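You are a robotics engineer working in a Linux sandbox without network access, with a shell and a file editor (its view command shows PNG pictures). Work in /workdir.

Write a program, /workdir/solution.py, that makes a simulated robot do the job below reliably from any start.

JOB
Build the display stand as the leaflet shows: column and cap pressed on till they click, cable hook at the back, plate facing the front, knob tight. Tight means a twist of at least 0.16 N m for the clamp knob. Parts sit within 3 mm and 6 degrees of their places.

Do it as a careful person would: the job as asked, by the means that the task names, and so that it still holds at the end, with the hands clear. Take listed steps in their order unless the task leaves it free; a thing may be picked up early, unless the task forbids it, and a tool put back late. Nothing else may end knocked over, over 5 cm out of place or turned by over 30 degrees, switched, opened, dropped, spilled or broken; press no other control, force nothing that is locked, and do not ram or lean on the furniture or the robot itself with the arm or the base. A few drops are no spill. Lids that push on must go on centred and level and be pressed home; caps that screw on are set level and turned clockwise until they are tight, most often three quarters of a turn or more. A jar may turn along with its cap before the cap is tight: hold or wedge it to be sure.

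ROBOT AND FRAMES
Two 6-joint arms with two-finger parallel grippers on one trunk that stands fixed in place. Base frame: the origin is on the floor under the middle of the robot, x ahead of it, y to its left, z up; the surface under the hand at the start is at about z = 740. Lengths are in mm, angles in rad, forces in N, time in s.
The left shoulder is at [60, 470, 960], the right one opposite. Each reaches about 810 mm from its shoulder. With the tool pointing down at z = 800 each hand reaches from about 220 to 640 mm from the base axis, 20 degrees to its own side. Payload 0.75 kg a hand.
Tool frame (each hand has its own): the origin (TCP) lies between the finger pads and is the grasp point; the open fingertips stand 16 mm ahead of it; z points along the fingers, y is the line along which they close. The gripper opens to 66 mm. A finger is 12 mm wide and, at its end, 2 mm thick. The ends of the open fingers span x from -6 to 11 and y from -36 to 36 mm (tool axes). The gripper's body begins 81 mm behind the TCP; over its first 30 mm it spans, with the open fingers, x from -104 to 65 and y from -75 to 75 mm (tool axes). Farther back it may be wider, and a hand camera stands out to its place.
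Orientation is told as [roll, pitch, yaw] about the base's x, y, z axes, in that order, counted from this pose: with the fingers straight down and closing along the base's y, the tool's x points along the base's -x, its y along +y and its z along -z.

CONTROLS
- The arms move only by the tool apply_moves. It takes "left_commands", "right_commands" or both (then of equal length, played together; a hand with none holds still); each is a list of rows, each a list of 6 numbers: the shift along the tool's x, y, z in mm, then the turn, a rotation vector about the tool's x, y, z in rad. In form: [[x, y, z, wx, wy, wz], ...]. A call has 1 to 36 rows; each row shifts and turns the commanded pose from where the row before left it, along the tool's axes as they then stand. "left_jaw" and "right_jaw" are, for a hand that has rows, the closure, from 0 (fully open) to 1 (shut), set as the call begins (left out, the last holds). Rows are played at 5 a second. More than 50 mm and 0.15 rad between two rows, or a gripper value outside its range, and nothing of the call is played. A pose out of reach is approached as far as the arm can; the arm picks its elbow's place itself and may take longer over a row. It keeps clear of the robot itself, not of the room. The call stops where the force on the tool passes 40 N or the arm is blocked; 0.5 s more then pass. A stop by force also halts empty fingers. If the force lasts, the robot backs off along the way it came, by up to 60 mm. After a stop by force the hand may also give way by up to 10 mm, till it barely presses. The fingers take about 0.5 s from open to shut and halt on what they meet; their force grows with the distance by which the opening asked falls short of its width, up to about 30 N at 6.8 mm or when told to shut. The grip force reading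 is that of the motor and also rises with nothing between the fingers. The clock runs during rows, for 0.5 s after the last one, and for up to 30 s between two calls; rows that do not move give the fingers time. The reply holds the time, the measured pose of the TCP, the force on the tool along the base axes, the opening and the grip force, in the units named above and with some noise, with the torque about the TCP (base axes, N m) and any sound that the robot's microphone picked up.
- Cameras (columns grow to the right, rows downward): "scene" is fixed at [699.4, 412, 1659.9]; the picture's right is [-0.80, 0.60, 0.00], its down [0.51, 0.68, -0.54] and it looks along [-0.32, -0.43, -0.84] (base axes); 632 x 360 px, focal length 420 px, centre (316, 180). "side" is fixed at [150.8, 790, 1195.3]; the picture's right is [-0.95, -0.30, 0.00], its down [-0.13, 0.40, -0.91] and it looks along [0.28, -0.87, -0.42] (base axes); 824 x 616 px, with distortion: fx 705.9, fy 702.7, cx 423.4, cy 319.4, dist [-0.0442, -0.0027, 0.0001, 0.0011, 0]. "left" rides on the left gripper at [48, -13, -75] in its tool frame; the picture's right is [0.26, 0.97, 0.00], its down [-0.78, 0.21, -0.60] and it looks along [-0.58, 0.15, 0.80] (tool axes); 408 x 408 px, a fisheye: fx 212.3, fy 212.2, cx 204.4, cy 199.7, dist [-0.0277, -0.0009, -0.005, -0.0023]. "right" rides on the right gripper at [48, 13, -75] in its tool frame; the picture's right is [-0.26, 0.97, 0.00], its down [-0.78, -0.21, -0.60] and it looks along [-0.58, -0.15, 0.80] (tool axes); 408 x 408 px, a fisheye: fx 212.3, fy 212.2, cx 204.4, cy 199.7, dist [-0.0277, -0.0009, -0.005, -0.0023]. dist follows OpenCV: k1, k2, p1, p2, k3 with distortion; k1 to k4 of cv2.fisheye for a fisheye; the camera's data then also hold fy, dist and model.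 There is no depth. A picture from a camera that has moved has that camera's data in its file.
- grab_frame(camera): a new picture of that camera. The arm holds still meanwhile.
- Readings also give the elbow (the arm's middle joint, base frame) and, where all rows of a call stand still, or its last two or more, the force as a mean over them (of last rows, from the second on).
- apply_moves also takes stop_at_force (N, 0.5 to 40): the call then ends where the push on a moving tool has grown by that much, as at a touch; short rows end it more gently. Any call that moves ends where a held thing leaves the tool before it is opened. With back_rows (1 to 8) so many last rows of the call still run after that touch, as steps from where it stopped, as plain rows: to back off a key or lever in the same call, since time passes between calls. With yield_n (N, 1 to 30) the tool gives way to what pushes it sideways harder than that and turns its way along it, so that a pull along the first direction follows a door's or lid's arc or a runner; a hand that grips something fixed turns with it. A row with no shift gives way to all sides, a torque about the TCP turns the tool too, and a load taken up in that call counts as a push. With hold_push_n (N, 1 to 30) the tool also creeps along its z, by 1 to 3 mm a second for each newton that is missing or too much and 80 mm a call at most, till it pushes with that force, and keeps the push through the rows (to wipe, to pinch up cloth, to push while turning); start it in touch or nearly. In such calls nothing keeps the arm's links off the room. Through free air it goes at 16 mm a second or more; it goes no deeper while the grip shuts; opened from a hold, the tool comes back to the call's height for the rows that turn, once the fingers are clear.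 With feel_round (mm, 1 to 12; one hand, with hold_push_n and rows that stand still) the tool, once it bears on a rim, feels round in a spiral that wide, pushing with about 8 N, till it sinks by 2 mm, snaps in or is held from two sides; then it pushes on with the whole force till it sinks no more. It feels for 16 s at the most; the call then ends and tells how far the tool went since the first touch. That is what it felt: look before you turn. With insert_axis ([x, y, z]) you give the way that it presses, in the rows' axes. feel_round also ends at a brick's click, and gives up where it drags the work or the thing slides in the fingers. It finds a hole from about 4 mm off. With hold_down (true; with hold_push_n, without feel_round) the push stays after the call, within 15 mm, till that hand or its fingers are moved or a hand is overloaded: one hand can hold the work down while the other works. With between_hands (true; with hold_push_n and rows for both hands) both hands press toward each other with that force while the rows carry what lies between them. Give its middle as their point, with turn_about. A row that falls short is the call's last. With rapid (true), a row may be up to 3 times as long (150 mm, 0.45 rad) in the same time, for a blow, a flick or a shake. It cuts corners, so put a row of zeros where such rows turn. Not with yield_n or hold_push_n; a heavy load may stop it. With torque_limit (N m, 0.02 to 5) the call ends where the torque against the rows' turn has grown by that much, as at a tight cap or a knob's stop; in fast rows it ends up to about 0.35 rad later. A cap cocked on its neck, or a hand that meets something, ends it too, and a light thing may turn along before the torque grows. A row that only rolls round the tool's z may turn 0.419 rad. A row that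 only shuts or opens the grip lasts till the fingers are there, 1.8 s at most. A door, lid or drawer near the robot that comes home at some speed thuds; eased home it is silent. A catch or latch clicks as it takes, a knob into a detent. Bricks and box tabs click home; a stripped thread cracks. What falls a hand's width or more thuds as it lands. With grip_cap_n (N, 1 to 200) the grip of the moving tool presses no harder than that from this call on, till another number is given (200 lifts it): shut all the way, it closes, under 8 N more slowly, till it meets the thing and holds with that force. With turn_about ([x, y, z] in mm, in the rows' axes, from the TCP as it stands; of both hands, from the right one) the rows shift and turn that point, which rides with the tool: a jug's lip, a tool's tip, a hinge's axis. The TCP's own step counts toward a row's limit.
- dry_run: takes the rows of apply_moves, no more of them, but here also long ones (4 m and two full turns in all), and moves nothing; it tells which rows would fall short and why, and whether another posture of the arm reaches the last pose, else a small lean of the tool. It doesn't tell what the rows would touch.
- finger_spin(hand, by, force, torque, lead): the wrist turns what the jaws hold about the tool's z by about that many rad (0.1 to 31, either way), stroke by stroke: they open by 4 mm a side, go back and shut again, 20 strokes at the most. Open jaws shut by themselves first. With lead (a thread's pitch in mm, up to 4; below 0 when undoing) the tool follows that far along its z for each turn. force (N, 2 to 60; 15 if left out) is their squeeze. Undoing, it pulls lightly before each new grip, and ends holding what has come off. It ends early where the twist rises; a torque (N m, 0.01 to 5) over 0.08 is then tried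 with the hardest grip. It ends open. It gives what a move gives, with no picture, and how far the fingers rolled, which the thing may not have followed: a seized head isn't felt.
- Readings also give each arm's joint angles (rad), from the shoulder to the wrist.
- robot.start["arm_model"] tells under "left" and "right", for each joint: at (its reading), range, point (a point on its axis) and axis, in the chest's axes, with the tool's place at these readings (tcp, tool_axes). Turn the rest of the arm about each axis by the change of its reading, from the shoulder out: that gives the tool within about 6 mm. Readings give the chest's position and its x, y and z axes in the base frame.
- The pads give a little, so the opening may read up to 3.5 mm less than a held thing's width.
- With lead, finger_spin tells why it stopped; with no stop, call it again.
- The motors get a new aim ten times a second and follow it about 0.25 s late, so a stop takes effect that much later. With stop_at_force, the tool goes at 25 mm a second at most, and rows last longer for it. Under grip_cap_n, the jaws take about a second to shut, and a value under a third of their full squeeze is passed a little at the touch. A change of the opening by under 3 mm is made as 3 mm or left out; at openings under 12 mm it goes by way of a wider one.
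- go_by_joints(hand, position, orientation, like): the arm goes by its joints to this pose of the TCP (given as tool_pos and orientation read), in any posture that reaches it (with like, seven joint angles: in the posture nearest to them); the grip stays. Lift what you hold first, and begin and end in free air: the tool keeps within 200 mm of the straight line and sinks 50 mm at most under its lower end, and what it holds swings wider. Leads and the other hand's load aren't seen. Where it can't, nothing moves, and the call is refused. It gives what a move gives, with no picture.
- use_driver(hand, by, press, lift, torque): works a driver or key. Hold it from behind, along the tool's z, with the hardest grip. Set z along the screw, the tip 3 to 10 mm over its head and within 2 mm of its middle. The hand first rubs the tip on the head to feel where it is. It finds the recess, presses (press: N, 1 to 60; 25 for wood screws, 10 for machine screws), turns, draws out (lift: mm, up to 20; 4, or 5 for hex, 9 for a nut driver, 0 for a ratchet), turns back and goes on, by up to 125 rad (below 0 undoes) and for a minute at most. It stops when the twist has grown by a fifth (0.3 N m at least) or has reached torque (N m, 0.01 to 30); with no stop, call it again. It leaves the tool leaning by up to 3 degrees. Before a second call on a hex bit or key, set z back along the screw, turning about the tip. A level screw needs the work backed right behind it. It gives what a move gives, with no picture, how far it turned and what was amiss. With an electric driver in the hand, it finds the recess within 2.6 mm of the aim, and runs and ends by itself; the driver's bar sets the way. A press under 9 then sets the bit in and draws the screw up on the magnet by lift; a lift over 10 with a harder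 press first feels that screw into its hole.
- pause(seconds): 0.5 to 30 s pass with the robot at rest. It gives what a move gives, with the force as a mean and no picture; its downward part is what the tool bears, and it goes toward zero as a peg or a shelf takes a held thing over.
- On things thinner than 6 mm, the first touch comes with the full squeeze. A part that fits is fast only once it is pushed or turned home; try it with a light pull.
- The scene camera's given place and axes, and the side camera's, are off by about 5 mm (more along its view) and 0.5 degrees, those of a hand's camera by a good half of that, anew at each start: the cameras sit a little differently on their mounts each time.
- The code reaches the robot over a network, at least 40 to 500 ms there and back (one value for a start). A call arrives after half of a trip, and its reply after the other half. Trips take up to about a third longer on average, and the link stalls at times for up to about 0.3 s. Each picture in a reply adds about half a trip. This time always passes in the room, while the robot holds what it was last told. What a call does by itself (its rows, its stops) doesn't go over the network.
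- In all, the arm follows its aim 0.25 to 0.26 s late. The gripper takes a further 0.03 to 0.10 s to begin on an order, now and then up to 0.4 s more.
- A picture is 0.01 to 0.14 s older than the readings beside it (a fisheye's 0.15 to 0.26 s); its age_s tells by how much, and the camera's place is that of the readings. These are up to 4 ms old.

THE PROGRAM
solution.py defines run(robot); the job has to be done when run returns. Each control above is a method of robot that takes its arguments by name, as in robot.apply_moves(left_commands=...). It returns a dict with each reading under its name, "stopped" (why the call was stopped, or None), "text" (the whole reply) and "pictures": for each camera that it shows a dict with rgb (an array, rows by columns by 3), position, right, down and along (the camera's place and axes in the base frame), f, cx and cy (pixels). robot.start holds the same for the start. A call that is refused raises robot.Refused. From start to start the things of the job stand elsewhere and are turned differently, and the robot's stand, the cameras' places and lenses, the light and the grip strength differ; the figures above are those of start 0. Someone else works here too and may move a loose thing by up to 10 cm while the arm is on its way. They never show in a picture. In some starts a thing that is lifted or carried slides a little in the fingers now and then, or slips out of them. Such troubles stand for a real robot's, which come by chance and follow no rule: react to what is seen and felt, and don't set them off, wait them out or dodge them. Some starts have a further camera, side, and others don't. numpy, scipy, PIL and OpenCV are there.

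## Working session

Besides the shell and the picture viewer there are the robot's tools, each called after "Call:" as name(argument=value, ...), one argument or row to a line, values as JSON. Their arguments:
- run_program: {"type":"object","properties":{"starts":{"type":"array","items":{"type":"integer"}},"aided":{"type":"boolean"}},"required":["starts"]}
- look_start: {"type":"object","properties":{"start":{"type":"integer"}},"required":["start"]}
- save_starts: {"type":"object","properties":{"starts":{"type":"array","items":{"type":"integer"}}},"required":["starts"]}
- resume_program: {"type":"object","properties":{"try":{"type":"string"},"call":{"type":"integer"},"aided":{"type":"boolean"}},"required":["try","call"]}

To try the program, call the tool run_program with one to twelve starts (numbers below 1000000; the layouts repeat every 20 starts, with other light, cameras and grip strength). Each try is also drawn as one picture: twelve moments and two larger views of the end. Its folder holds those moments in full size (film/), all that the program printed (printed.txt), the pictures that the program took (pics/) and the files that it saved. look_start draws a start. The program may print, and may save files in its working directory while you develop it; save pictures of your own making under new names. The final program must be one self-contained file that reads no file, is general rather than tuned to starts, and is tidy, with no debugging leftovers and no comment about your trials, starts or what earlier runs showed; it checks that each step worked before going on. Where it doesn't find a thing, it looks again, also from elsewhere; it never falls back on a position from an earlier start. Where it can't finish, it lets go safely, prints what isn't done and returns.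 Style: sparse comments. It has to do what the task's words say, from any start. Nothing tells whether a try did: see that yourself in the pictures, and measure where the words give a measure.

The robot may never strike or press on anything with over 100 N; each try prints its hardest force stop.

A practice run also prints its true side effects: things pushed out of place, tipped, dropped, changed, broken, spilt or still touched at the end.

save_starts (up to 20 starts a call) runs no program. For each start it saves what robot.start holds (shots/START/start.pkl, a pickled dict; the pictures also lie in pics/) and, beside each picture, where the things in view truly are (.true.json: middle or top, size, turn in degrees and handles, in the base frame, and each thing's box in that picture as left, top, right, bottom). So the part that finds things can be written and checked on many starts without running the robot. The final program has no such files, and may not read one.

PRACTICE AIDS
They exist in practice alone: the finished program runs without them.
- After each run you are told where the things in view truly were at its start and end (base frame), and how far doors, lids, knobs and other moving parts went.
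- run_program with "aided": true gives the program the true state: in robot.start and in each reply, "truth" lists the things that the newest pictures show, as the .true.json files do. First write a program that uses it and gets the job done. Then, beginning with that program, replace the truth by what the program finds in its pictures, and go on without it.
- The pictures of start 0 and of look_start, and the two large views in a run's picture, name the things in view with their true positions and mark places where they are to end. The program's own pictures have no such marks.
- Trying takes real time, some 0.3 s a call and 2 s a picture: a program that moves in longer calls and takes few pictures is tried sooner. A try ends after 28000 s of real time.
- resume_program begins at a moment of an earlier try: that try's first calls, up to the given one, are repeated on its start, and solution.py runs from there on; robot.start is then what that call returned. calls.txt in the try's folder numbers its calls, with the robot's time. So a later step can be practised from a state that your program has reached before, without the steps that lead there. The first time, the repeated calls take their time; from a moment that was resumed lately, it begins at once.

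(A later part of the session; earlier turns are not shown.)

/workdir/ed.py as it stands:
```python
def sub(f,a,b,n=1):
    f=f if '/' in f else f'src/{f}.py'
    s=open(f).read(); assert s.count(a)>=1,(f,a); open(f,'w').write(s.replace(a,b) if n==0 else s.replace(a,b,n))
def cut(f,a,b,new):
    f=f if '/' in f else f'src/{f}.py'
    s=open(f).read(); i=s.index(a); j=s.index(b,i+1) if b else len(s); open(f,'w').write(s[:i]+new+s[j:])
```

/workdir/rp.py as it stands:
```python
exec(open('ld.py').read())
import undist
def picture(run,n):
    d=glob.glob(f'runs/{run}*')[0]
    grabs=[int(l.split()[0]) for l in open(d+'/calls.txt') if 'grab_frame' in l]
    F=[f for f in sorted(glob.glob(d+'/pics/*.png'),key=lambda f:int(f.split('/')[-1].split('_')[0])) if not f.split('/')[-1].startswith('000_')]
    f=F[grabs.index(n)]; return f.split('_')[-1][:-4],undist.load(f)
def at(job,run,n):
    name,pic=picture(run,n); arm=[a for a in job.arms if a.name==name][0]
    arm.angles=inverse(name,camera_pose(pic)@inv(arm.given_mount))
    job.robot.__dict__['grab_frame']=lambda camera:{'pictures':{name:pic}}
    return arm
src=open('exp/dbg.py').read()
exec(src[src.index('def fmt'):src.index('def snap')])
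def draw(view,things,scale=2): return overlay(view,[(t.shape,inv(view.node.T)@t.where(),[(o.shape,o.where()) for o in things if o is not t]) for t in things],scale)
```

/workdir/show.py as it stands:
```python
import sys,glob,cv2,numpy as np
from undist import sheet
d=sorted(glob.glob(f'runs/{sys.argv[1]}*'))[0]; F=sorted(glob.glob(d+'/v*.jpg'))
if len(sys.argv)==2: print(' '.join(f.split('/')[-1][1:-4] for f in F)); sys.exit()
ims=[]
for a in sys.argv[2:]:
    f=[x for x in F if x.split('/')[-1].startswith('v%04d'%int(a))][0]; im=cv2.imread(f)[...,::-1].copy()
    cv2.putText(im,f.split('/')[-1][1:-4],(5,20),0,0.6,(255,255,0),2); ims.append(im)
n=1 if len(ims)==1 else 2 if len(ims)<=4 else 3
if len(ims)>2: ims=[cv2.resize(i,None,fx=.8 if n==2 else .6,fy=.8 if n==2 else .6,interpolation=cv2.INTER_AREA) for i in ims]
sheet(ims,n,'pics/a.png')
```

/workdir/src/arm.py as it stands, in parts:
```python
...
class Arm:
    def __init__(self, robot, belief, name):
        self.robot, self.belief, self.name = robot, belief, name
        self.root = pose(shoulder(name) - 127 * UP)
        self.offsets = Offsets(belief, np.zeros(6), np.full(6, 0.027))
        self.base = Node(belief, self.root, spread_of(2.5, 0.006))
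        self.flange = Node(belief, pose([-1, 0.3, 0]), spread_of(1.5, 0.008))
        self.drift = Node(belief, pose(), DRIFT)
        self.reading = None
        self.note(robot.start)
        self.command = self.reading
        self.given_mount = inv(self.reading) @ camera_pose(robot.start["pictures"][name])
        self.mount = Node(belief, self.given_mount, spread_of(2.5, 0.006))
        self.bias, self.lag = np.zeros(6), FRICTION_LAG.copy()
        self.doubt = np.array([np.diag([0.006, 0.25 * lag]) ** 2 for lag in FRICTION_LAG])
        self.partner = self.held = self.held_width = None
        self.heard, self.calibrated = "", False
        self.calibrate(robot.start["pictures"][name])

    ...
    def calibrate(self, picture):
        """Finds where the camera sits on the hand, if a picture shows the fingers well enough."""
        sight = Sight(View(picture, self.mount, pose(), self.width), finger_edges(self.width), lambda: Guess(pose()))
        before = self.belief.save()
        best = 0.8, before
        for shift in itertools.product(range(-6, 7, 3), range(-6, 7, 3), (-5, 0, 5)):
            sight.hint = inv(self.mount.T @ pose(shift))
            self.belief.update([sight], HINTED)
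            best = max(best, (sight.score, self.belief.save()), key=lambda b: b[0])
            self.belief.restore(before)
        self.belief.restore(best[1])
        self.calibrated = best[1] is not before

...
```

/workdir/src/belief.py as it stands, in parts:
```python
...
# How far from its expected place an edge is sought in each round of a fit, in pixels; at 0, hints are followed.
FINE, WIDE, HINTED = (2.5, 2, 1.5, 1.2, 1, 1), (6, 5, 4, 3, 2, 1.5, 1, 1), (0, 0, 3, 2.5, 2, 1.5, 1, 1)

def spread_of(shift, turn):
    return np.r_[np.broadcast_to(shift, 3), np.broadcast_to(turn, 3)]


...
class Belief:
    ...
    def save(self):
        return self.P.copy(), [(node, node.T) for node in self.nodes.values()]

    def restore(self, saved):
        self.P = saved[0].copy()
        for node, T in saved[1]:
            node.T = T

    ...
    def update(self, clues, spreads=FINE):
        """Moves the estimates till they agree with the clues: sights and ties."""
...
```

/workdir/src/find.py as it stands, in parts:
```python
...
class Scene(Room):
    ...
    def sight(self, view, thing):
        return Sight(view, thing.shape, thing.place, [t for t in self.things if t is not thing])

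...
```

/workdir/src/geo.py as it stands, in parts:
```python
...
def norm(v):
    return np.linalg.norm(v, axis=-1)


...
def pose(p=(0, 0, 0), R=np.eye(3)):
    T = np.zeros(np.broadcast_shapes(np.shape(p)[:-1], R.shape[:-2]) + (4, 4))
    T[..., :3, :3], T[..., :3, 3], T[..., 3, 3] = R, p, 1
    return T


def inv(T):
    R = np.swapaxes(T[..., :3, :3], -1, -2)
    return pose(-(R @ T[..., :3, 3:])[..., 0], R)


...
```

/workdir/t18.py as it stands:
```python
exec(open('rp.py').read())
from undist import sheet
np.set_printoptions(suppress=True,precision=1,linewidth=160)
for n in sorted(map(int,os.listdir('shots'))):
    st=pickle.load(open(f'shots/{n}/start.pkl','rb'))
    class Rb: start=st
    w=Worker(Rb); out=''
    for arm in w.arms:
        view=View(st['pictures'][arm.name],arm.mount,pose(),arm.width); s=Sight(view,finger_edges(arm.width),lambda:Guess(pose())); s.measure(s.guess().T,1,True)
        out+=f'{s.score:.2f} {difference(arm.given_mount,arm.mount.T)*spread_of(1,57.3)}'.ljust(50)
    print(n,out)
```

View /workdir/pics/a.png

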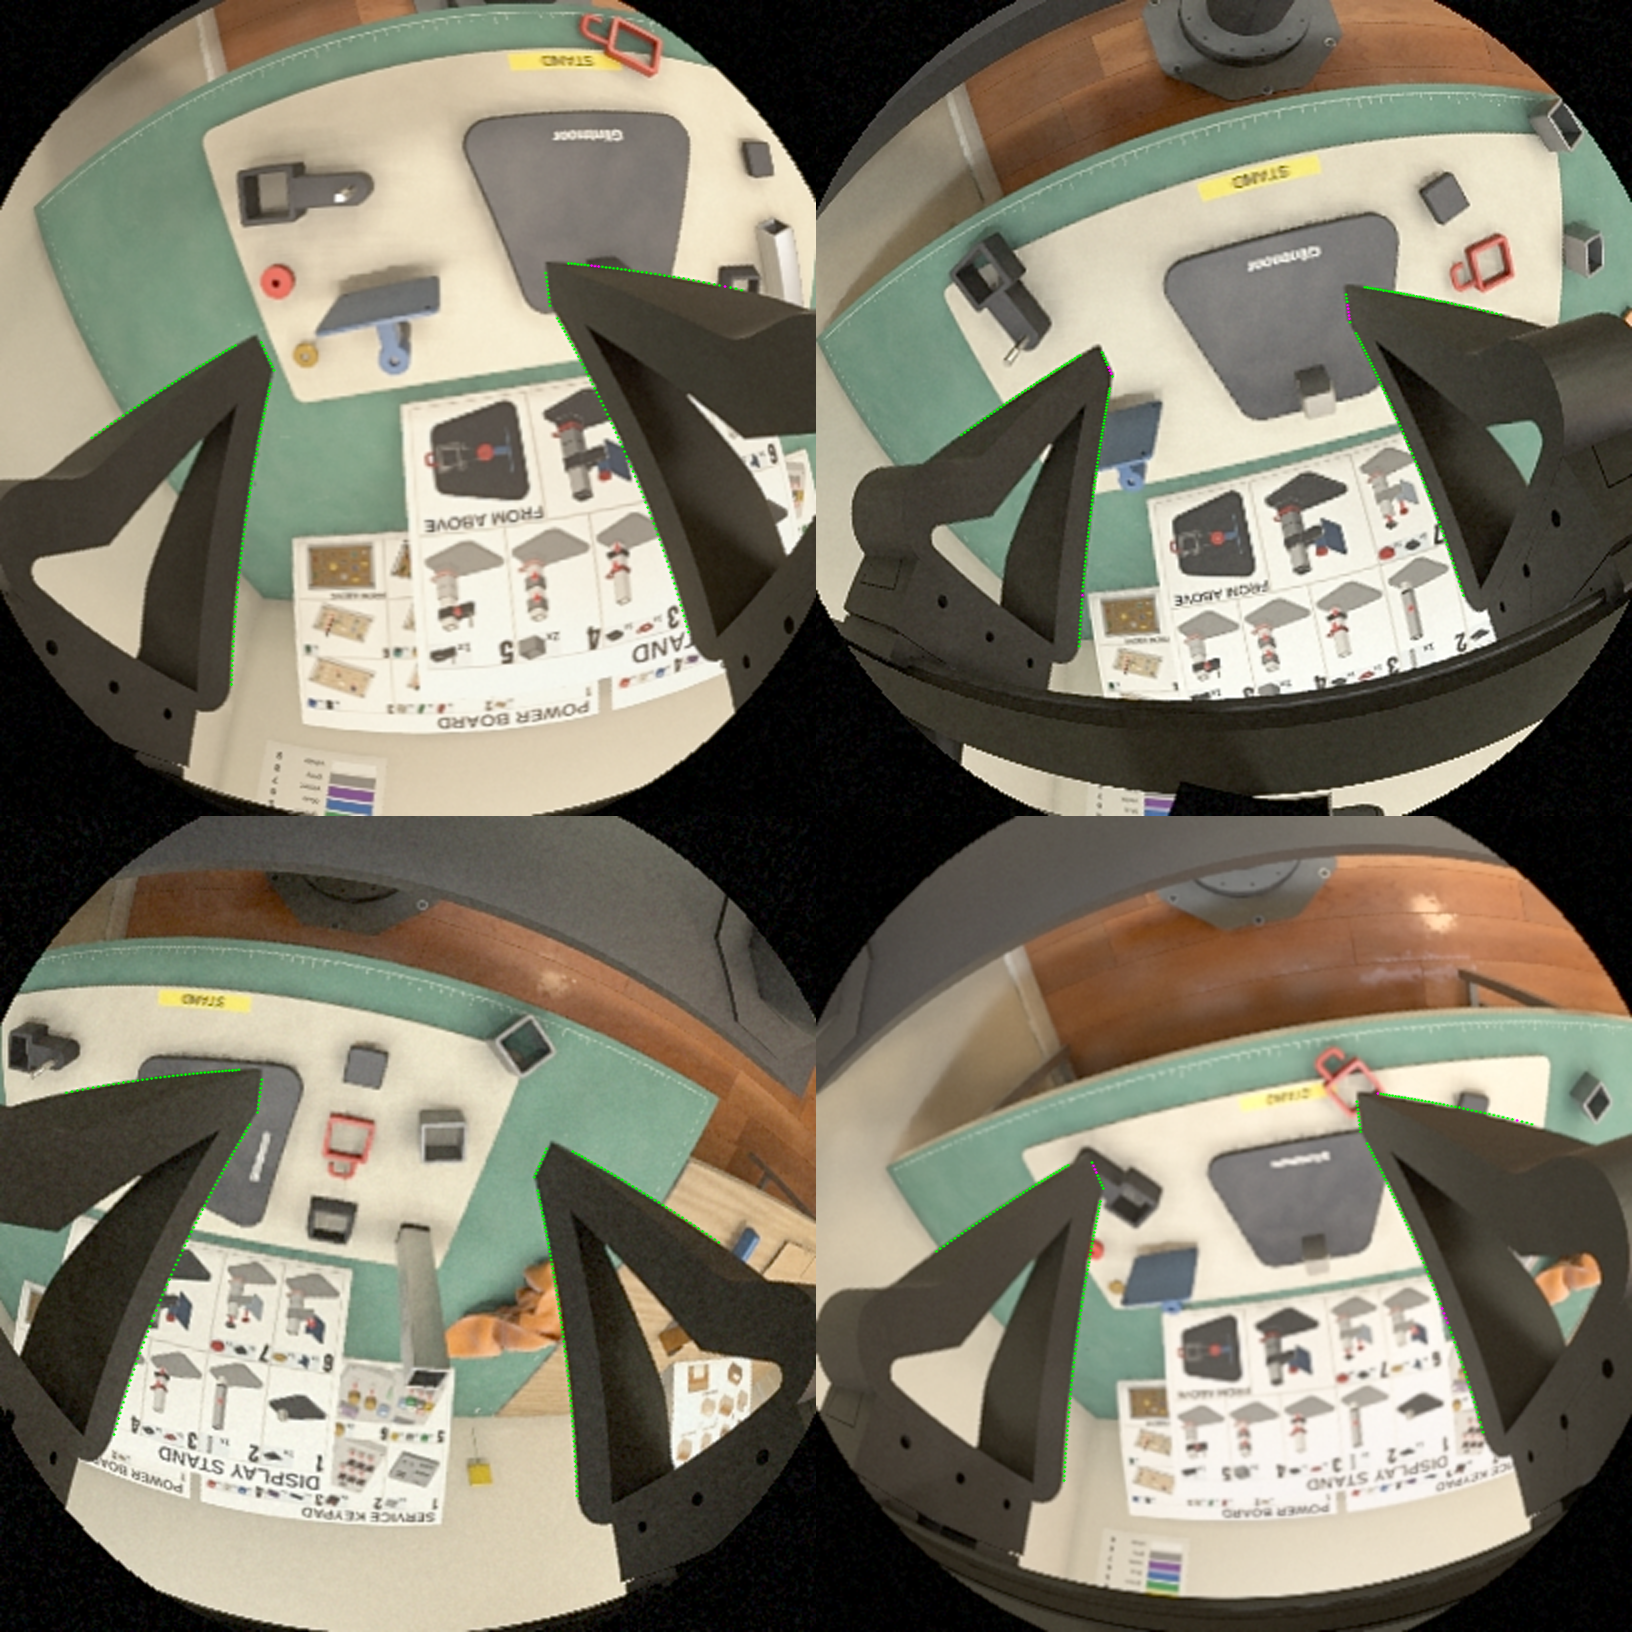

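```bash
cd /workdir && python3 - <<'E'
from ed import *
sub('belief','''FINE, WIDE, HINTED = (2.5, 2, 1.5, 1.2, 1, 1), (6, 5, 4, 3, 2, 1.5, 1, 1), (0, 0, 3, 2.5, 2, 1.5, 1, 1)''','''FINE, HINTED = (2.5, 2, 1.5, 1.2, 1, 1), (0, 0, 3, 2.5, 2, 1.5, 1, 1)''')
sub('arm','''self.given_mount, spread_of(2.5, 0.006))''','''self.given_mount, spread_of([2.3, 2.3, 4.5], 0.006))''')
sub('arm','''        for shift in itertools.product(range(-6, 7, 3), range(-6, 7, 3), (-5, 0, 5)):
            sight.hint = inv(self.mount.T @ pose(shift))
            self.belief.update([sight], HINTED)
            best = max(best, (sight.score, self.belief.save()), key=lambda b: b[0])
            self.belief.restore(before)
''','''        for shift in sorted(itertools.product(range(-2, 3), range(-2, 3), range(-3, 4)), key=norm):
            sight.hint = inv(self.mount.T @ pose(np.multiply(shift, [3, 3, 4.5])))
            self.belief.update([sight], HINTED + (1, 1))
            best = max(best, (sight.score, self.belief.save()), key=lambda b: b[0])
            self.belief.restore(before)
            if best[0] > 0.85 and norm(shift) > 1:
                break
''')
E
(python3 t18.py > o1.txt 2>&1 &) ; lg(){ grep -v " learn " runs/025_start$1/printed.txt | cut -c1-190; }; lg 3 | sed -n '/The spacer is on/,$p' | grep -v anchor | sed -n '25,135p'
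```

```text
[157] == spacer real 1856 sim 375
[160]     refit foot 0.91 moved [-0.0 -0.6 0.1 0.0 -0.0 -0.4]
[160]     seen on post spacer 0.57 (-0.2,-0.0,68.9 y0.1 t0.2) true[422.0, -118.0, 848.0] y9 t0 mine[ 426. -115.  848.]
The spacer is on.
[160] == arm real 1885 sim 384
[160]   reach right arm at (355.4,-415.5,740.0 y-3.3 t0.1) tilt 8 q [ 0.17  0.36  2.24 -0.08  0.44  0.23] true[378.0, -419.0, 779.0] y-4 t0 mine[ 385. -417.  779.]
[162]     refit arm 0.56 moved [-0.0 0.3 0.0 -0.0 -0.0 -0.2]
[164]     refit arm 0.54 moved [0.2 -0.0 -0.0 -0.0 -0.0 -0.0]
[164]     settle 2.4 in 0 calls [0.7 2.1 -0.1 -0.7 0.4 0.5]
[167]     settle 1.5 in 2 calls [-0.9 1.2 0.1 -0.3 -0.1 -0.1]
[168]     grip 0 -> 25.5
[170]     refit arm 0.51 moved [-0.7 0.6 0.1 0.4 -0.1 0.8]
[170]   picked width 25.5 off [1.7 0.9 -0.3 -0.5 0.0 -0.7]
[170] == arm real 1950 sim 405
[170]   install arm right low 12 entry 96 tilt 8
[172]     refit arm 0.62 moved [-0.1 0.0 0.5 -0.2 0.2 0.6]
[172]     refit foot 0.85 moved [0.1 0.1 0.0 -0.1 -0.0 0.1]
[172]      on seat [-7.3 -3.1 115.4 -0.9 1.9 -1.3]
[175]     settle 3.8 in 3 calls [3.3 -0.0 0.3 -0.1 1.0 0.4]
[176]     refit arm 0.61 moved [0.0 -0.0 -0.2 -0.2 -0.1 0.1]
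[176]     refit foot 0.81 moved [-0.7 0.0 0.1 0.0 0.1 -0.0]
[176]      on seat [-2.4 0.7 103.7 -0.1 0.8 -0.2]
[179]     settle 1.6 in 3 calls [-0.3 -1.2 2.4 0.2 0.2 0.3]
[180]     feel
[181]    >> the right tool went since the first touch: [-4.2, -1.5, -58.4]
[182]     refit arm 0.64 moved [-1.5 1.2 5.5 -0.0 6.5 -1.7]
[182]      on seat [0.7 -0.1 39.7 -4.7 1.1 0.4]
[184]     exert 6 d [ 2.8  2.  29.5] F [-14.7, -13.7, 33.4]
[185]    >> stopped in row 2 (right hand): the force on the tool passed its limit at 41 N (the readings are from after the stop); the commanded pose is now the measured one
[185]     exert 12 d [-1.2  1.8 28. ] F [-5.4, -3.1, -1.1]
[187]     grip 40 -> 39.5
[187]     withdraw right
[188] == arm real 2188 sim 450
[190]     refit foot 0.88 moved [0.4 -0.3 0.0 -0.0 0.0 0.1]
[190]     seen on post arm 0.81 (-0.0,-0.1,104.0 y-0.1 t1.8) true[417.0, -88.0, 905.0] y-261 t2 mine[421. -85. 905.]
The arm is on.
[190] == washer real 2200 sim 454
[190]   reach right washer at (541.2,-322.6,753.8 y-176.3 t3.7) tilt 11 q [ 0.33  0.71  1.55 -0.13  0.74  0.29] true[535.0, -325.0, 758.0] y-180 t0 mine[ 541. -323.  756.]
[192]     refit washer 0.67 moved [-0.4 -0.1 0.3 -0.0 -0.2 0.0]
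[194]     refit washer 0.56 moved [-0.2 0.3 -0.0 0.3 -0.3 -0.0]
[195]     settle 1.2 in 1 calls [0.6 0.9 -0.1 -0.4 0.4 0.1]
[199]     settle 3.3 in 3 calls [-2.4 1.8 -3.1 -0.8 -0.6 0.3]
[200]     grip 0 -> 23.0
[202]     refit washer 0.64 moved [-0.1 -0.5 0.2 -0.8 -2.6 -0.8]
[202]   picked width 23.0 off [3.5 0.6 2.7 -0.5 3.0 -0.2]
[202] == washer real 2271 sim 478
[202]   install washer right low 18 entry 45 tilt 10
[204]     refit washer 0.70 moved [0.2 -0.2 0.2 -0.6 -0.1 -0.6]
[204]     refit foot 0.93 moved [-0.0 0.3 0.0 -0.0 0.0 -0.2]
[204]      on seat [0.4 9.8 59.5 0.8 0.0 -1.9]
[207]     settle 2.5 in 3 calls [-1.4 -1.7 0.5 0.6 -0.5 0.0]
[208]     refit washer 0.67 moved [0.1 -0.1 0.2 -0.2 -0.2 -0.2]
[208]     refit foot 0.93 moved [-0.4 0.4 -0.0 0.0 0.0 -0.0]
[208]      on seat [-1.4 2.9 52.7 0.4 0.3 -0.3]
[209]     settle 1.2 in 1 calls [-0.5 -0.4 0.8 1.1 -0.4 0.1]
[210]    >> heard: thud
Trouble: the washer slipped out of the fingers.
[211]    >> heard: thud
[213]     grip 18 -> 18.2
[213]     withdraw right
[214] == washer real 2353 sim 504
[214]   seek washer
[214] == washer real 2353 sim 504
[216]     refit foot 0.95 moved [0.2 -0.5 -0.1 0.0 -0.0 0.1]
[216]     seen on post washer 0.00 (70.0,0.0,34.2 y0.0 t0.0) true[186.0, 96.0, 48.0] y-268 t180 mine[414. -46. 901.]
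[219]     refit foot 0.89 moved [0.5 0.1 -0.0 -0.0 0.0 -0.1]
[219]     seen on post washer 0.00 (70.0,0.0,34.2 y0.0 t0.0) true[186.0, 96.0, 48.0] y-268 t180 mine[414. -45. 901.]
[221]     refit foot 0.90 moved [-0.1 0.0 -0.1 -0.0 -0.0 0.0]
[221]     seen on post washer 0.00 (70.0,0.0,34.2 y0.0 t0.0) true[186.0, 96.0, 48.0] y-268 t180 mine[414. -45. 901.]
Trouble: the washer is not on its post.
[221] == washer real 2421 sim 527
[221]   seek washer
[245]   find ['washer'] 12 views; missing ['washer']
[245]   find ['washer'] 12 views; missing []
[245] == washer real 2578 sim 575
[245]   reach right washer at (309.3,-26.2,761.0 y71.7 t83.1) tilt 25 q [ 1.23  0.76  1.49 -0.57  0.9   1.21] true[186.0, 96.0, 48.0] y-268 t180 mine[307. -27. 761.]
[247]     refit washer 0.35 moved [-5.4 -10.4 6.6 1.9 -2.1 0.2]
Trouble: the washer is not where it was.
[247]   find_again washer
[249]     refit washer 0.38 moved [-0.7 -7.7 3.6 -3.8 0.5 -0.3]
[249] == washer real 2637 sim 593
[249]   reach left washer at (304.4,-47.4,759.3 y78.4 t85.1) tilt 20 q [ 1.25  0.87  1.23 -0.39  0.86  1.77] true[186.0, 96.0, 48.0] y-268 t180 mine[302. -48. 760.]
[252]     refit washer 0.33 moved [0.4 7.2 -2.5 3.5 -1.6 0.3]
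Trouble: the washer is not where it was.
[252]   find_again washer
[254]     refit washer 0.37 moved [1.5 -4.0 3.5 -9.7 -2.2 0.5]
[254] == washer real 2694 sim 610
[254]   reach right washer at (303.1,-44.2,760.6 y98.0 t90.0) tilt 25 q [ 1.22  0.76  1.5  -0.55  0.97  1.32] true[186.0, 96.0, 48.0] y-268 t180 mine[301. -45. 761.]
[257]     refit washer 0.38 moved [0.2 1.1 1.0 -3.4 0.7 0.0]
[259]     refit washer 0.37 moved [0.5 2.6 -0.9 -0.5 0.1 -0.0]
[259]     settle 2.1 in 0 calls [-0.9 -2.1 -0.9 0.2 -0.7 -0.3]
[263]    >> stopped in row 3 (right hand): the force on the tool passed its limit at 43 N (the readings are from after the stop); the commanded pose is now the measured one
[263]     settle 8.5 in 3 calls [-2.0 -0.1 -14.8 0.3 -0.5 -0.0]
Trouble: the fingers did not get round the washer.
[265]     grip 48 -> 46.2
[265]     withdraw right
[266] == washer real 2817 sim 639
[266]   reach left washer at (302.6,-40.5,760.6 y94.1 t90.0) tilt 25 q [ 1.26  0.81  1.37 -0.51  0.72  1.73] true[186.0, 96.0, 48.0] y-268 t180 mine[300. -41. 761.]
[269]     refit washer 0.34 moved [0.1 0.4 -0.0 -0.2 0.0 0.0]
Trouble: the washer is not where it was.
[269]   find_again washer
[271]     refit washer 0.37 moved [0.0 -0.1 -0.2 -0.3 0.1 0.0]
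[271] == washer real 2870 sim 654
[271]   reach right washer at (302.9,-40.1,760.7 y93.6 t90.0) tilt 29 q [ 1.14  0.59  1.89 -0.79  0.3   1.79] true[186.0, 96.0, 48.0] y-268 t180 mine[300. -40. 761.]
[274]     refit washer 0.38 moved [-0.1 -0.2 0.0 -0.1 0.0 0.0]
[276]     refit washer 0.35 moved [0.1 0.3 -0.6 0.0 0.0 -0.0]
Trouble: the washer is not where it was.
[278]     grip 52 -> 52.0
[278]     withdraw right
[279]   find_again washer
[281]     refit washer 0.38 moved [-0.4 -8.9 0.7 7.6 -0.4 0.0]
```

```bash
cd /workdir && lg(){ grep -v " learn " runs/025_start$1/printed.txt | cut -c1-190; }; lg 7 | sed -n '/The plate is on/,/The cap is on/p' | grep -v anchor | head -80;  echo; lg 13 | sed -n '/The plate is on/,$p' | grep -v anchor | head -36
```

```text
The plate is on.
[329] == cap real 3161 sim 774
[329]   reach left cap at (400.7,17.2,747.9 y-154.3 t0.1) tilt 53 q [ 0.88  0.74  1.83 -0.61 -0.42  0.38] true[402.0, 14.0, 757.0] y-65 t0 mine[401.  17. 757.]
[332]     refit cap 0.50 moved [0.2 1.8 0.2 -0.1 -0.0 -1.6]
[334]     refit cap 0.51 moved [-0.5 1.5 -0.5 -0.4 -0.1 1.6]
[336]     settle 2.1 in 2 calls [-0.7 -2.0 0.1 0.4 -0.2 0.4]
[337]     settle 1.4 in 0 calls [1.7 -0.1 -0.2 0.1 0.4 -0.0]
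[338]     grip 0 -> 35.7
[340]     refit cap 0.56 moved [-0.3 3.8 -4.9 -5.8 0.3 -0.1]
[340]   picked width 35.7 off [1.0 0.3 7.0 -0.1 5.9 0.3]
[340] == cap real 3251 sim 812
[340]   install cap left low 0 entry 6 tilt 58
[342]     refit cap 0.52 moved [-0.0 -0.1 0.0 -0.1 0.0 0.1]
[342]     refit foot 0.77 moved [-0.4 -0.2 -0.1 0.0 -0.0 -0.2]
[342]      on seat [2.5 -1.6 18.1 -0.6 0.1 0.2]
[345]     settle 1.3 in 3 calls [0.4 -0.3 1.4 0.3 -0.2 -0.1]
[347]     refit cap 0.60 moved [0.0 -0.3 0.0 -0.1 0.0 0.1]
[347]      on seat [-0.2 -1.6 1.1 0.1 0.0 0.0]
[349]     exert 10 d [0.4 0.4 1.5] F [-1.4, 1.4, 13.4]
[350]     exert 15 d [0.7 0.4 0.1] F [0.9, -1.1, 18.2]
[351]     exert 19 d [ 0.4 -0.1 -1.8] F [4.3, -3.8, 22.6]
[352]     exert 22 d [ 0.4 -0.2 -5.9] F [7.3, -7.3, 24.0]
[353]     exert 25 d [ 0.6 -0.3 -6.3] F [3.7, -4.1, 28.1]
[354]     exert 28 d [ 0.7 -0.5 -6.4] F [3.4, -2.9, 33.0]
[355]     exert 31 d [ 0.3  0.  -8.7] F [3.1, -0.9, 33.7]
[356]     exert 34 d [ -1.1   1.9 -22.1] F [1.8, -0.4, 33.5]
[359]     grip 49 -> 49.5
[359]     withdraw left
[360] == cap real 3440 sim 853
[362]     refit foot 0.91 moved [0.4 -0.1 -0.1 0.0 -0.0 0.0]
[362]     seen on post cap 0.41 (-0.0,0.1,198.7 y0.2 t0.1) true[491.0, -52.0, 968.0] y-58 t17 mine[494. -52. 970.]
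[362]   press_with_tips cap
[362]   reach right cap at (493.9,-52.2,960.6 y-146.9 t2.9) tilt 23 q [ 0.8   0.63  0.9  -0.13  1.25  0.22] true[491.0, -52.0, 968.0] y-58 t17 mine[494. -52. 970.]
[365]     refit foot 0.92 moved [0.1 0.2 0.1 -0.0 0.0 0.0]
[367]     refit foot 0.86 moved [0.4 0.1 0.2 -0.0 0.0 0.2]
[367]     settle 2.1 in 0 calls [-1.8 1.3 -0.6 0.1 0.1 0.3]
[369]     exert 10 d [ 1.  -1.1  2.1] F [-0.9, -2.1, 16.2]
[370]     exert 15 d [ 1.1 -1.2  2. ] F [-2.6, -4.1, 20.6]
[371]     exert 19 d [ 1.4 -1.3  2. ] F [-1.7, -0.5, 30.9]
[372]     exert 22 d [ 1.5 -1.2  2. ] F [-2.1, -1.9, 34.7]
[373]     exert 25 d [ 1.6 -1.2  1.8] F [-2.8, -3.1, 38.0]
[374]    >> stopped in row 2 (right hand): the force on the tool passed its limit at 41 N (the readings are from after the stop); the commanded pose is now the measured one
[374]     exert 28 d [ 3.9 -4.6  2.3] F [-3.3, -2.4, -1.2]
[375]     withdraw right
[376] == cap real 3549 sim 888
[378]     refit foot 0.54 moved [-1.8 -0.7 0.1 0.2 -0.1 1.4]
[378]     seen on post cap 0.00 (-0.0,0.1,198.7 y0.2 t0.1) true[492.0, -52.0, 968.0] y-58 t17 mine[494. -50. 963.]
[381]     refit foot 0.64 moved [-4.6 -0.2 0.4 -0.2 -0.0 -2.0]
[381]     seen on post cap 0.00 (-0.0,0.1,198.7 y0.2 t0.1) true[492.0, -52.0, 968.0] y-58 t17 mine[498. -48. 949.]
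[384]     refit foot 0.00 moved [0.0 0.0 0.0 -0.0 0.0 -0.0]
Trouble: the foot is not where it was.
[384]   find_again foot
[386]     refit foot 0.43 moved [9.3 -7.4 7.6 -2.0 0.7 4.8]
[386] == cap real 3659 sim 925
[388]     refit foot 0.00 moved [0.0 0.0 0.0 0.0 -0.0 0.0]
Trouble: the foot is not where it was.
[388]   find_again foot
Trouble: the foot cannot be looked at.
[388] == cap real 3683 sim 933
[390]     refit foot 0.00 moved [0.0 0.0 0.0 0.0 -0.0 0.0]
Trouble: the foot is not where it was.
[390]   find_again foot
[393]     refit foot 0.00 moved [0.0 0.0 0.0 -0.0 -0.0 0.0]
[417]   find ['foot'] 12 views; missing []
[417] == cap real 3870 sim 998
[419]     refit foot 0.92 moved [-0.2 -0.0 0.1 -0.0 0.1 0.0]
[419]     seen on post cap 0.00 (-0.0,0.1,198.7 y0.2 t0.1) true[492.0, -52.0, 968.0] y-58 t17 mine[494. -52. 970.]
[421]     refit foot 0.85 moved [0.2 0.4 0.1 -0.0 0.0 -0.1]
[421]     seen on post cap 0.41 (-0.1,-0.4,193.8 y0.0 t0.4) true[492.0, -52.0, 968.0] y-58 t17 mine[494. -52. 965.]
[421]   press_with_tips cap
[421]   reach left cap at (494.1,-51.9,955.9 y-147.2 t0.6) tilt 41 q [ 0.88  0.72  0.88  0.08  0.81 -0.18] true[492.0, -52.0, 968.0] y-58 t17 mine[494. -52. 965.]
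[424]     refit foot 0.90 moved [-0.3 -0.3 0.0 -0.0 0.0 0.0]
[426]     refit foot 0.81 moved [0.1 -0.6 -0.0 -0.0 0.0 0.1]
[426]     settle 2.5 in 0 calls [1.4 2.1 1.8 -0.1 0.6 0.5]
[428]    >> heard: snap
[428]     exert 10 d [2.1 1.5 3.1] F [-5.0, 8.0, 16.1]
[429]     withdraw left
[430] == cap real 4024 sim 1038
[432]     refit foot 0.88 moved [0.0 0.3 -0.0 -0.0 -0.0 -0.3]
[432]     seen on post cap 0.55 (0.1,-0.0,193.9 y0.3 t0.4) true[494.0, -57.0, 963.0] y-58 t0 mine[494. -52. 965.]

The plate is on.
[332] == cap real 3385 sim 797
[332]   reach left cap at (414.9,126.3,747.9 y-169.9 t0.0) tilt 37 q [ 1.03  0.69  1.74 -1.04  0.74  1.93] true[408.0, 123.0, 757.0] y-260 t0 mine[415. 126. 757.]
[335]     refit cap 0.87 moved [-0.8 0.1 0.0 0.0 -0.0 0.3]
[337]     refit cap 0.79 moved [-0.2 -0.2 -0.0 -0.0 0.0 0.0]
[337]     settle 1.7 in 0 calls [1.4 1.3 0.4 -0.2 0.0 0.1]
[338]     settle 0.9 in 0 calls [-0.6 -0.1 0.6 -0.0 -0.1 0.1]
[339]     grip 0 -> 35.9
[341]     refit cap 0.58 moved [-0.3 0.1 0.0 0.1 -0.2 -0.1]
[341]   picked width 35.9 off [0.3 -0.1 -0.3 0.2 0.2 0.1]
[341] == cap real 3463 sim 832
[341]   install cap left low 0 entry 6 tilt 37
[343]     refit cap 0.68 moved [1.5 -0.0 -5.7 0.1 3.2 -0.2]
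[343]     refit foot 0.72 moved [0.2 0.1 -0.1 -0.0 -0.0 0.1]
[343]      on seat [0.3 1.8 15.0 -0.3 2.8 -0.3]
[346]     settle 2.4 in 3 calls [2.5 -0.4 0.3 -0.1 0.8 0.1]
[347]     feel
[348]    >> the left tool went since the first touch: [-1.9, 2.9, -5.2]
[349]     refit cap 0.74 moved [0.4 0.0 0.2 0.1 -1.6 0.0]
[349]      on seat [1.3 0.0 -2.0 -0.0 0.4 -0.3]
[351]    >> heard: snap
[351]     exert 10 d [ 1.5 -0.  -3.5] F [-3.6, 0.6, 16.6]
[354]     grip 50 -> 49.9
[354]     withdraw left
[355] == cap real 3785 sim 879
[357]     refit foot 0.82 moved [0.2 0.3 -0.3 -0.1 0.0 -0.2]
[357]     seen on post cap 0.00 (0.0,0.0,194.0 y0.0 t0.0) true[390.0, -108.0, 963.0] y15 t0 mine[ 396. -103.  972.]
[360]     refit foot 0.78 moved [-1.0 -2.3 -0.3 0.2 -0.1 -0.5]
[360]     seen on post cap 0.00 (0.0,0.0,194.0 y0.0 t0.0) true[390.0, -108.0, 963.0] y15 t0 mine[ 396. -107.  987.]
[362]     refit foot 0.46 moved [-3.4 9.1 -1.4 0.3 -0.3 0.9]
[362]     seen on post cap 0.00 (0.0,0.0,194.0 y0.0 t0.0) true[390.0, -108.0, 963.0] y15 t0 mine[ 389.  -99. 1038.]
Trouble: the cap is not on its post.
[362] == cap real 3849 sim 901
[362]   seek cap
[362] == cap real 3849 sim 901
[364]     refit foot 0.00 moved [0.0 0.0 0.0 0.0 -0.0 -0.0]
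```

```bash
cd /workdir && python3 show.py 025_start7 332 334 340 342 347 362; cat o1.txt | awk '{print $1,$2}' | tr '\n' ';' ; grep -o "\] *0\.[0-9]* " o1.txt | tr -d '\n] '
```

```text
(no output)
```

View /workdir/pics/a.png

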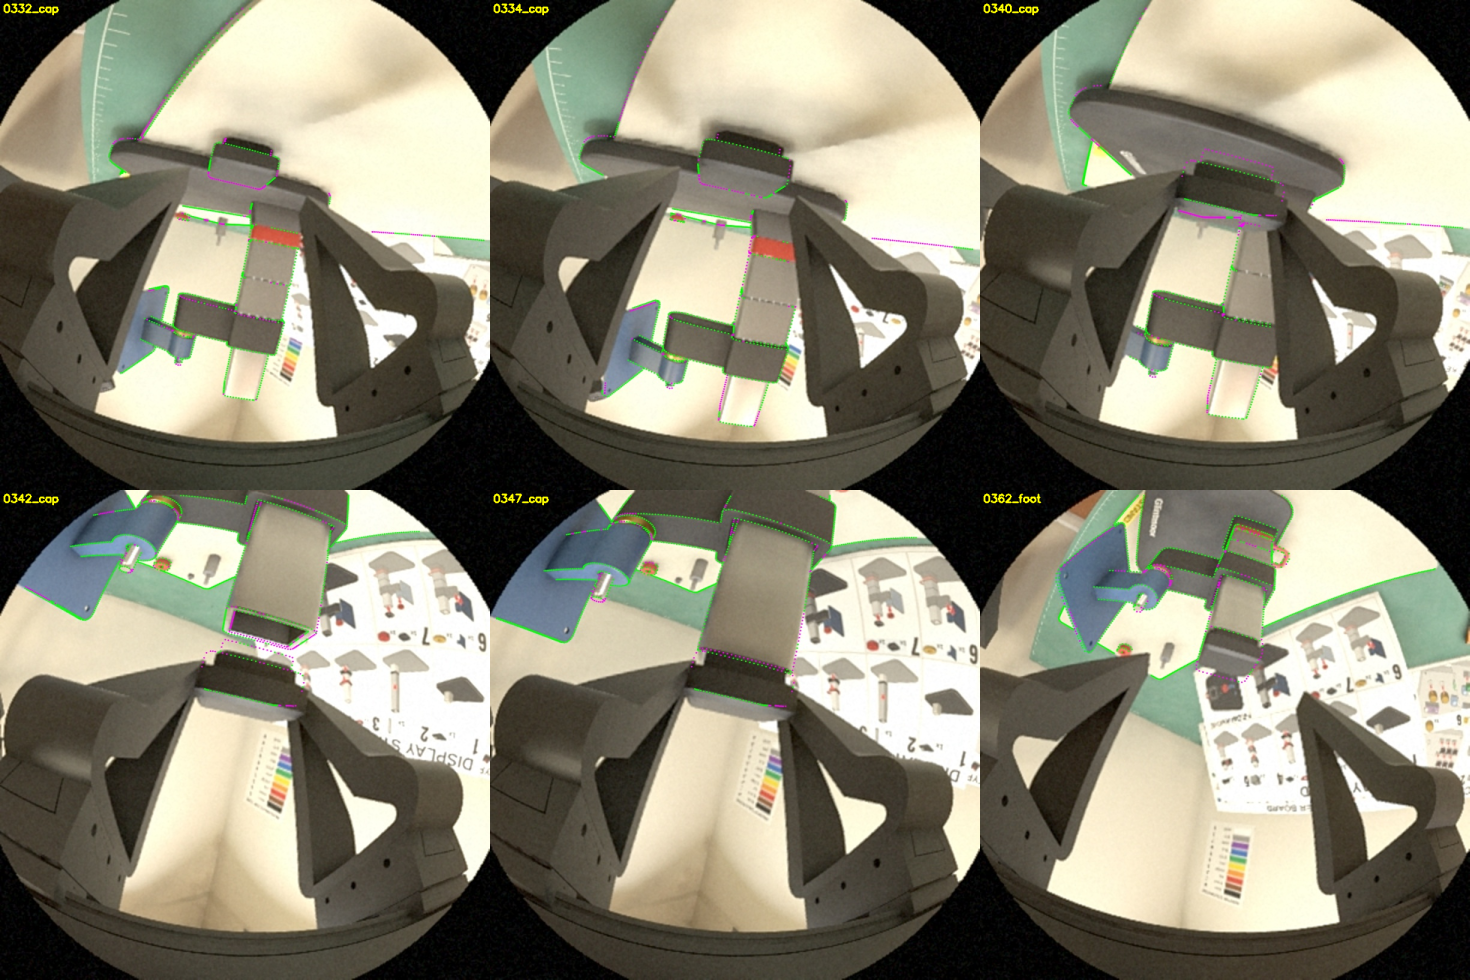

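```bash
cd /workdir && lg(){ grep -v " learn " runs/025_start$1/printed.txt | cut -c1-170; }; lg 7 | sed -n '/The clip is on/,/The spacer is on/p' | grep -v anchor | head -70;  echo; lg 14 | sed -n '/The boot is on/,/The clip is on/p' | tail -22; lg 14 | sed -n '/The washer is on/,$p' | grep -E "seen on|on seat|feel|went|Trouble|reach|install" | head -32
```

```text
The clip is on.
[153] == spacer real 1638 sim 343
[153]   reach left spacer at (469.6,208.2,744.1 y-170.0 t10.6) tilt 27 q [ 0.71  0.98  1.03 -0.33  1.48  2.52] true[473.0, 207.0, 761.0] y-81 t11 mine[469. 211. 761.]
[156]     refit spacer 0.66 moved [-0.3 -0.6 -0.5 0.0 -0.0 0.1]
[158]     refit spacer 0.51 moved [-0.1 -0.6 -0.3 0.1 0.2 -0.4]
[159]     settle 1.1 in 1 calls [0.8 0.2 2.0 -0.3 0.1 -0.0]
[160]     settle 0.4 in 0 calls [-0.0 -0.3 0.6 -0.1 0.1 -0.1]
[161]     grip 0 -> 44.1
[162]    >> stopped in row 7 (left hand): the held thing left the tool; the commanded pose is now the measured one
Trouble: the spacer slipped out of the fingers.
[163] == spacer real 1725 sim 369
[163]   seek spacer
[163] == spacer real 1725 sim 369
[166]     refit foot 0.85 moved [-0.1 -0.1 -0.1 0.1 -0.0 0.0]
[166]     seen on post spacer 0.00 (0.0,0.0,33.8 y0.0 t0.0) true[470.0, 209.0, 761.0] y-80 t10 mine[494. -54. 814.]
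[168]     refit foot 0.87 moved [-0.5 -0.0 0.1 -0.0 0.0 -0.0]
[168]     seen on post spacer 0.00 (0.0,0.0,33.8 y0.0 t0.0) true[470.0, 209.0, 761.0] y-80 t10 mine[494. -54. 814.]
[170]     refit foot 0.84 moved [0.5 0.1 -0.2 0.0 -0.0 -0.0]
[170]     seen on post spacer 0.00 (0.0,0.0,33.8 y0.0 t0.0) true[470.0, 209.0, 761.0] y-80 t10 mine[494. -54. 813.]
Trouble: the spacer is not on its post.
[170] == spacer real 1818 sim 394
[170]   seek spacer
[195]   find ['spacer'] 12 views; missing []
[195] == spacer real 1976 sim 448
[195]   reach left spacer at (330.5,173.5,745.4 y-147.6 t9.6) tilt 39 q [ 0.55  0.66  1.79  0.7   1.05 -2.58] true[331.0, 172.0, 763.0] y31 t10 mine[328. 174. 763.]
[197]     refit spacer 0.65 moved [0.3 -0.2 -0.3 -0.1 -0.1 0.3]
[199]     refit spacer 0.56 moved [0.2 0.1 -0.1 -0.1 0.1 -0.5]
[199]     settle 1.4 in 0 calls [0.5 0.8 -1.1 -0.2 0.1 -0.1]
[201]     settle 0.8 in 1 calls [0.7 -0.6 -0.0 0.0 0.0 -0.1]
[202]     grip 0 -> 44.1
[204]     refit spacer 0.55 moved [-0.2 0.1 -0.0 0.0 1.3 1.0]
[204]   picked width 44.1 off [-1.0 0.1 0.3 -0.7 1.3 -0.6]
[204] == spacer real 2051 sim 470
[204]   install spacer left low 24 entry 166 tilt 46
[206]     refit spacer 0.62 moved [-0.9 0.1 -0.1 0.1 0.3 -0.1]
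[206]     refit foot 0.86 moved [0.0 -0.1 -0.0 -0.0 -0.0 0.1]
[206]      on seat [-5.7 3.4 174.6 0.2 1.6 0.2]
[207]     settle 0.8 in 1 calls [0.2 0.2 0.9 -0.3 -0.1 0.1]
[208]     refit spacer 0.61 moved [0.3 0.0 0.0 0.0 -0.1 0.1]
[208]     refit foot 0.82 moved [-0.0 0.1 0.0 0.0 -0.0 -0.0]
[208]      on seat [0.4 0.1 173.2 0.2 -0.2 0.1]
[208]     settle 0.6 in 0 calls [0.6 0.0 0.8 -0.2 -0.2 0.1]
[209]     feel
[210]    >> the left tool went since the first touch: [0.0, 1.7, -20.1]
[210]    >> stopped in row 2 (left hand): it sank and bears again, or is held from two sides; the commanded pose is now the measured one
[211]     refit spacer 0.69 moved [-2.8 0.1 -1.0 0.3 8.6 -0.0]
[211]      on seat [-1.8 0.4 142.6 -0.1 7.4 0.4]
[213]     refit spacer 0.71 moved [0.0 -0.0 0.3 -0.1 -0.2 0.2]
[213]     refit foot 0.83 moved [-0.1 -0.8 0.0 0.0 -0.0 0.4]
[213]      on seat [-1.0 -0.0 177.7 -0.4 7.3 0.5]
[215]     settle 1.2 in 2 calls [-0.7 -0.8 -0.0 -0.0 -0.7 -0.2]
[216]     feel
[217]    >> the left tool went since the first touch: [0.2, 1.2, -10.9]
[217]    >> stopped in row 2 (left hand): it sank and bears again, or is held from two sides; the commanded pose is now the measured one
[218]     refit spacer 0.62 moved [-0.0 0.0 0.6 0.1 -0.3 0.0]
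[218]      on seat [-0.5 -0.2 155.8 -0.9 -3.6 0.6]
[220]     exert 6 d [ 0.6 -1.5  1.1] F [2.3, -4.4, 1.7]
[222]     grip 58 -> 57.9
[222]     withdraw left
[223] == spacer real 2274 sim 518
[226]     refit foot 0.90 moved [-0.5 -0.1 0.1 -0.0 0.0 -0.2]
[226]     seen on post spacer 0.72 (-0.1,0.1,33.7 y-0.1 t0.3) true[494.0, -58.0, 813.0] y-238 t0 mine[494. -53. 813.]
The spacer is on.

[205]     refit clip 0.70 moved [0.5 -0.4 0.2 0.1 -0.1 0.1]
[207]     refit clip 0.62 moved [0.2 0.3 0.1 0.0 0.0 0.1]
[207]     settle 1.8 in 0 calls [-1.8 0.4 -0.3 0.0 0.1 -0.4]
[211]     settle 1.5 in 3 calls [-0.3 1.3 1.1 0.1 -0.2 0.3]
[212]     grip 0 -> 45.7
[214]     refit clip 0.65 moved [-0.5 -0.0 -0.0 -0.1 0.6 0.1]
[214]   picked width 45.7 off [0.1 -0.1 -1.1 -0.2 -0.4 -0.1]
[214] == clip real 2158 sim 467
[214]   install clip right low 95 entry 180 tilt 7
[217]     refit clip 0.66 moved [0.1 -0.0 -0.1 -0.0 0.1 -0.0]
[217]     refit foot 0.87 moved [-0.1 0.4 -0.1 -0.0 -0.0 -0.0]
[217]      on seat [-4.2 -1.2 200.6 -0.7 0.4 -0.8]
[220]     settle 1.7 in 3 calls [-0.3 0.5 3.1 0.2 -0.1 0.2]
[222]     refit clip 0.69 moved [-0.1 -0.0 -0.4 -0.0 -0.0 -0.0]
[222]      on seat [-0.8 -0.5 168.4 -0.3 -0.1 0.0]
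[225]    >> heard: thud
[225]     grip 60 -> 59.8
[225]     withdraw right
[226] == clip real 2247 sim 494
[228]     refit foot 0.87 moved [-0.1 -0.2 -0.1 -0.0 -0.0 -0.1]
[228]     seen on post clip 0.76 (0.0,-0.0,19.8 y0.4 t0.3) true[511.0, -173.0, 789.0] y-240 t0 mine[ 510. -172.  789.]
The clip is on.
[363]   reach right plate at (629.9,-229.1,786.3 y-179.9 t3.2) tilt 18 q [ 0.43  0.92  0.96 -0.12  0.98  0.5 ] true[612.0, -230.0, 799.0] y-180 t3 mine[ 611. -229.  798.]
[373]   install plate right low 0 entry 40 tilt 17
[375]      on seat [-0.1 -0.6 55.2 -0.6 4.4 1.0]
[380]      on seat [-0.8 1.6 31.6 -0.3 0.0 0.1]
[386]     seen on post plate 0.70 (69.9,0.0,39.4 y10.0 t3.6) true[456.0, -87.0, 916.0] y-230 t5 mine[455. -86. 916.]
[386]   reach left cap at (445.9,160.9,747.8 y-103.3 t0.0) tilt 0 q [0.66 0.75 1.43 0.03 0.95 0.42] true[448.0, 160.0, 757.0] y77 t0 mine[446. 161. 757.]
[404]   reach right cap at (443.4,100.4,748.0 y-135.1 t0.0) tilt 30 q [ 1.    1.14  0.71 -0.11  0.78  0.31] true[444.0, 99.0, 801.0] y45 t1 mine[443. 100. 757.]
[414]   install cap right low 0 entry 6 tilt 32
[416]      on seat [3.8 -1.7 25.3 -1.0 0.0 0.3]
[419]      on seat [-0.0 -0.3 2.3 0.0 -0.2 0.1]
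[431]     seen on post cap 0.61 (0.1,0.2,193.7 y-0.5 t0.1) true[504.0, -161.0, 963.0] y30 t0 mine[ 503. -160.  965.]
[431]   reach right knob at (554.6,-324.3,747.8 y-160.9 t0.1) tilt 0 q [ 0.27  0.81  1.3   0.04  1.04 -0.06] true[555.0, -325.0, 756.0] y-180 t0 mine[ 555. -324.  756.]
[441]   install knob right low 0 entry 14 tilt 2
[443]      on seat [0.7 2.5 32.1 1.1 0.7 -0.2]
[447]     feel
[448]    >> the right tool went since the first touch: [-0.9, 1.5, -5.5]
[449]      on seat [-0.2 -1.3 7.1 0.9 0.2 -0.0]
[454]     seen on post knob 0.79 (70.0,-0.2,71.7 y0.0 t0.5) true[468.0, -98.0, 946.0] y-172 t2 mine[468. -98. 945.]
Trouble: the right arm cannot reach that far.
[456]     seen on post knob 0.80 (70.0,-0.2,71.6 y0.0 t0.5) true[468.0, -98.0, 946.0] y-172 t2 mine[468. -98. 945.]
Trouble: the right arm cannot reach that far.
[458]     seen on post knob 0.80 (70.0,-0.2,71.7 y0.0 t0.6) true[468.0, -98.0, 946.0] y-172 t2 mine[468. -98. 945.]
Trouble: the right arm cannot reach that far.
[460]     seen on post knob 0.82 (70.1,-0.1,71.6 y0.0 t0.4) true[468.0, -98.0, 946.0] y-172 t2 mine[468. -98. 946.]
Trouble: the right arm cannot reach that far.
[462]     seen on post knob 0.82 (70.0,0.0,71.4 y-0.0 t0.6) true[468.0, -98.0, 946.0] y-172 t2 mine[468. -98. 945.]
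Trouble: the right arm cannot reach that far.
[464]     seen on post knob 0.64 (69.9,0.0,71.3 y-0.0 t0.3) true[468.0, -98.0, 946.0] y-172 t2 mine[468. -97. 946.]
Trouble: the right arm cannot reach that far.
[466]     seen on post knob 0.41 (70.0,-0.2,70.0 y0.0 t0.6) true[468.0, -98.0, 946.0] y-172 t2 mine[467. -97. 952.]
Trouble: the left arm cannot reach that far.
Trouble: the foot is not where it was.
```

```bash
cd /workdir && python3 show.py 025_start14 386 416 419 431 443 454;  cat o1.txt | cut -c1-8,53-58 | tr '\n' ';'; grep -v " learn " runs/025_start14/printed.txt | sed -n '/^\[414\]/,/^\[432\]/p' | cut -c1-150 | head -30
```

```text
0 0.93 [0.93 [;1 0.92 [0.93 [;2 0.93 [0.90 [;3 0.91 [0.91 [;4 0.94 [0.93 [;5 0.93 [0.88 [;6 0.94 [0.92 [;7 0.95 [0.89 [;8 0.88 [0.92 [;9 0.96 [0.94 [;10 0.92  0.91 ;11 0.90  0.86 ;12 0.88  0.91 ;13 0.95  0.88 ;14 0.95  0.91 ;15 0.87  0.87 ;16 0.93  0.91 ;17 0.90  0.94 ;18 0.92  0.92 ;19 0.92  0.91 ;20 0.94  0.93 ;21 0.94  0.92 ;22 0.94  0.91 ;23 0.91  0.93 ;24 0.95  0.94 ;25 0.95  0.94 ;26 0.90  0.89 ;27 0.90  0.94 ;28 0.95  0.93 ;29 0.94  0.94 ;30 0.90  0.90 ;31 0.92  0.93 ;32 0.88  0.90 ;33 0.93  0.91 ;34 0.90  0.84 ;35 0.89  0.91 ;36 0.91  0.93 ;37 0.93  0.90 ;38 0.90  0.91 ;39 0.88  0.90 ;[414]     refit cap 0.68 moved [0.2 -0.1 0.3 -0.1 -1.5 0.1]
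[414]   picked width 35.9 off [1.6 0.1 -0.7 -0.2 1.7 -0.0]
[414] == cap real 3504 sim 898
[414]   install cap right low 0 entry 6 tilt 32
[416]     refit cap 0.71 moved [0.3 -0.0 0.2 -0.1 -0.5 0.2]
[416]     refit foot 0.83 moved [0.1 0.1 0.1 -0.0 0.0 -0.0]
[416]      on seat [3.8 -1.7 25.3 -1.0 0.0 0.3]
[417]     settle 0.9 in 1 calls [0.9 0.2 -0.2 -0.4 -0.0 -0.1]
[419]     refit cap 0.74 moved [0.3 -0.0 0.2 -0.1 -0.4 0.1]
[419]      on seat [-0.0 -0.3 2.3 0.0 -0.2 0.1]
[421]     exert 10 d [-0.2  0.6 -0.4] F [1.9, 1.1, 11.7]
[422]     exert 15 d [-0.3  0.4 -0.9] F [-1.0, 0.4, 18.6]
[423]     exert 19 d [-0.3  0.4 -1.3] F [-0.6, 0.0, 21.8]
[424]     exert 22 d [-0.2  0.6 -1.6] F [-2.8, -0.4, 25.7]
[425]    >> heard: snap
[425]     exert 25 d [-0.1  0.7 -2.6] F [0.8, -0.1, 28.3]
[428]     grip 50 -> 50.0
[428]     withdraw right
[429] == cap real 3657 sim 925
[431]     refit foot 0.88 moved [0.1 -0.3 -0.1 0.0 0.0 -0.2]
[431]     seen on post cap 0.61 (0.1,0.2,193.7 y-0.5 t0.1) true[504.0, -161.0, 963.0] y30 t0 mine[ 503. -160.  965.]
The cap is on.
[431] == knob real 3667 sim 927
[431]   reach right knob at (554.6,-324.3,747.8 y-160.9 t0.1) tilt 0 q [ 0.27  0.81  1.3   0.04  1.04 -0.06] true[555.0, -325.0, 756.0] y-180 t0 mine[
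[433]     refit knob 0.66 moved [0.1 0.0 0.1 0.0 0.1 0.0]
[435]     refit knob 0.61 moved [0.0 0.0 0.0 0.0 0.0 0.0]
[436]     settle 2.2 in 1 calls [1.4 1.0 2.7 -0.3 0.0 -0.1]
[438]     settle 1.6 in 1 calls [-0.2 1.5 0.2 -0.4 -0.5 -0.2]
[439]     grip 0 -> 28.6
[441]     refit knob 0.78 moved [-0.8 -0.2 0.2 0.1 -0.4 1.3]
```

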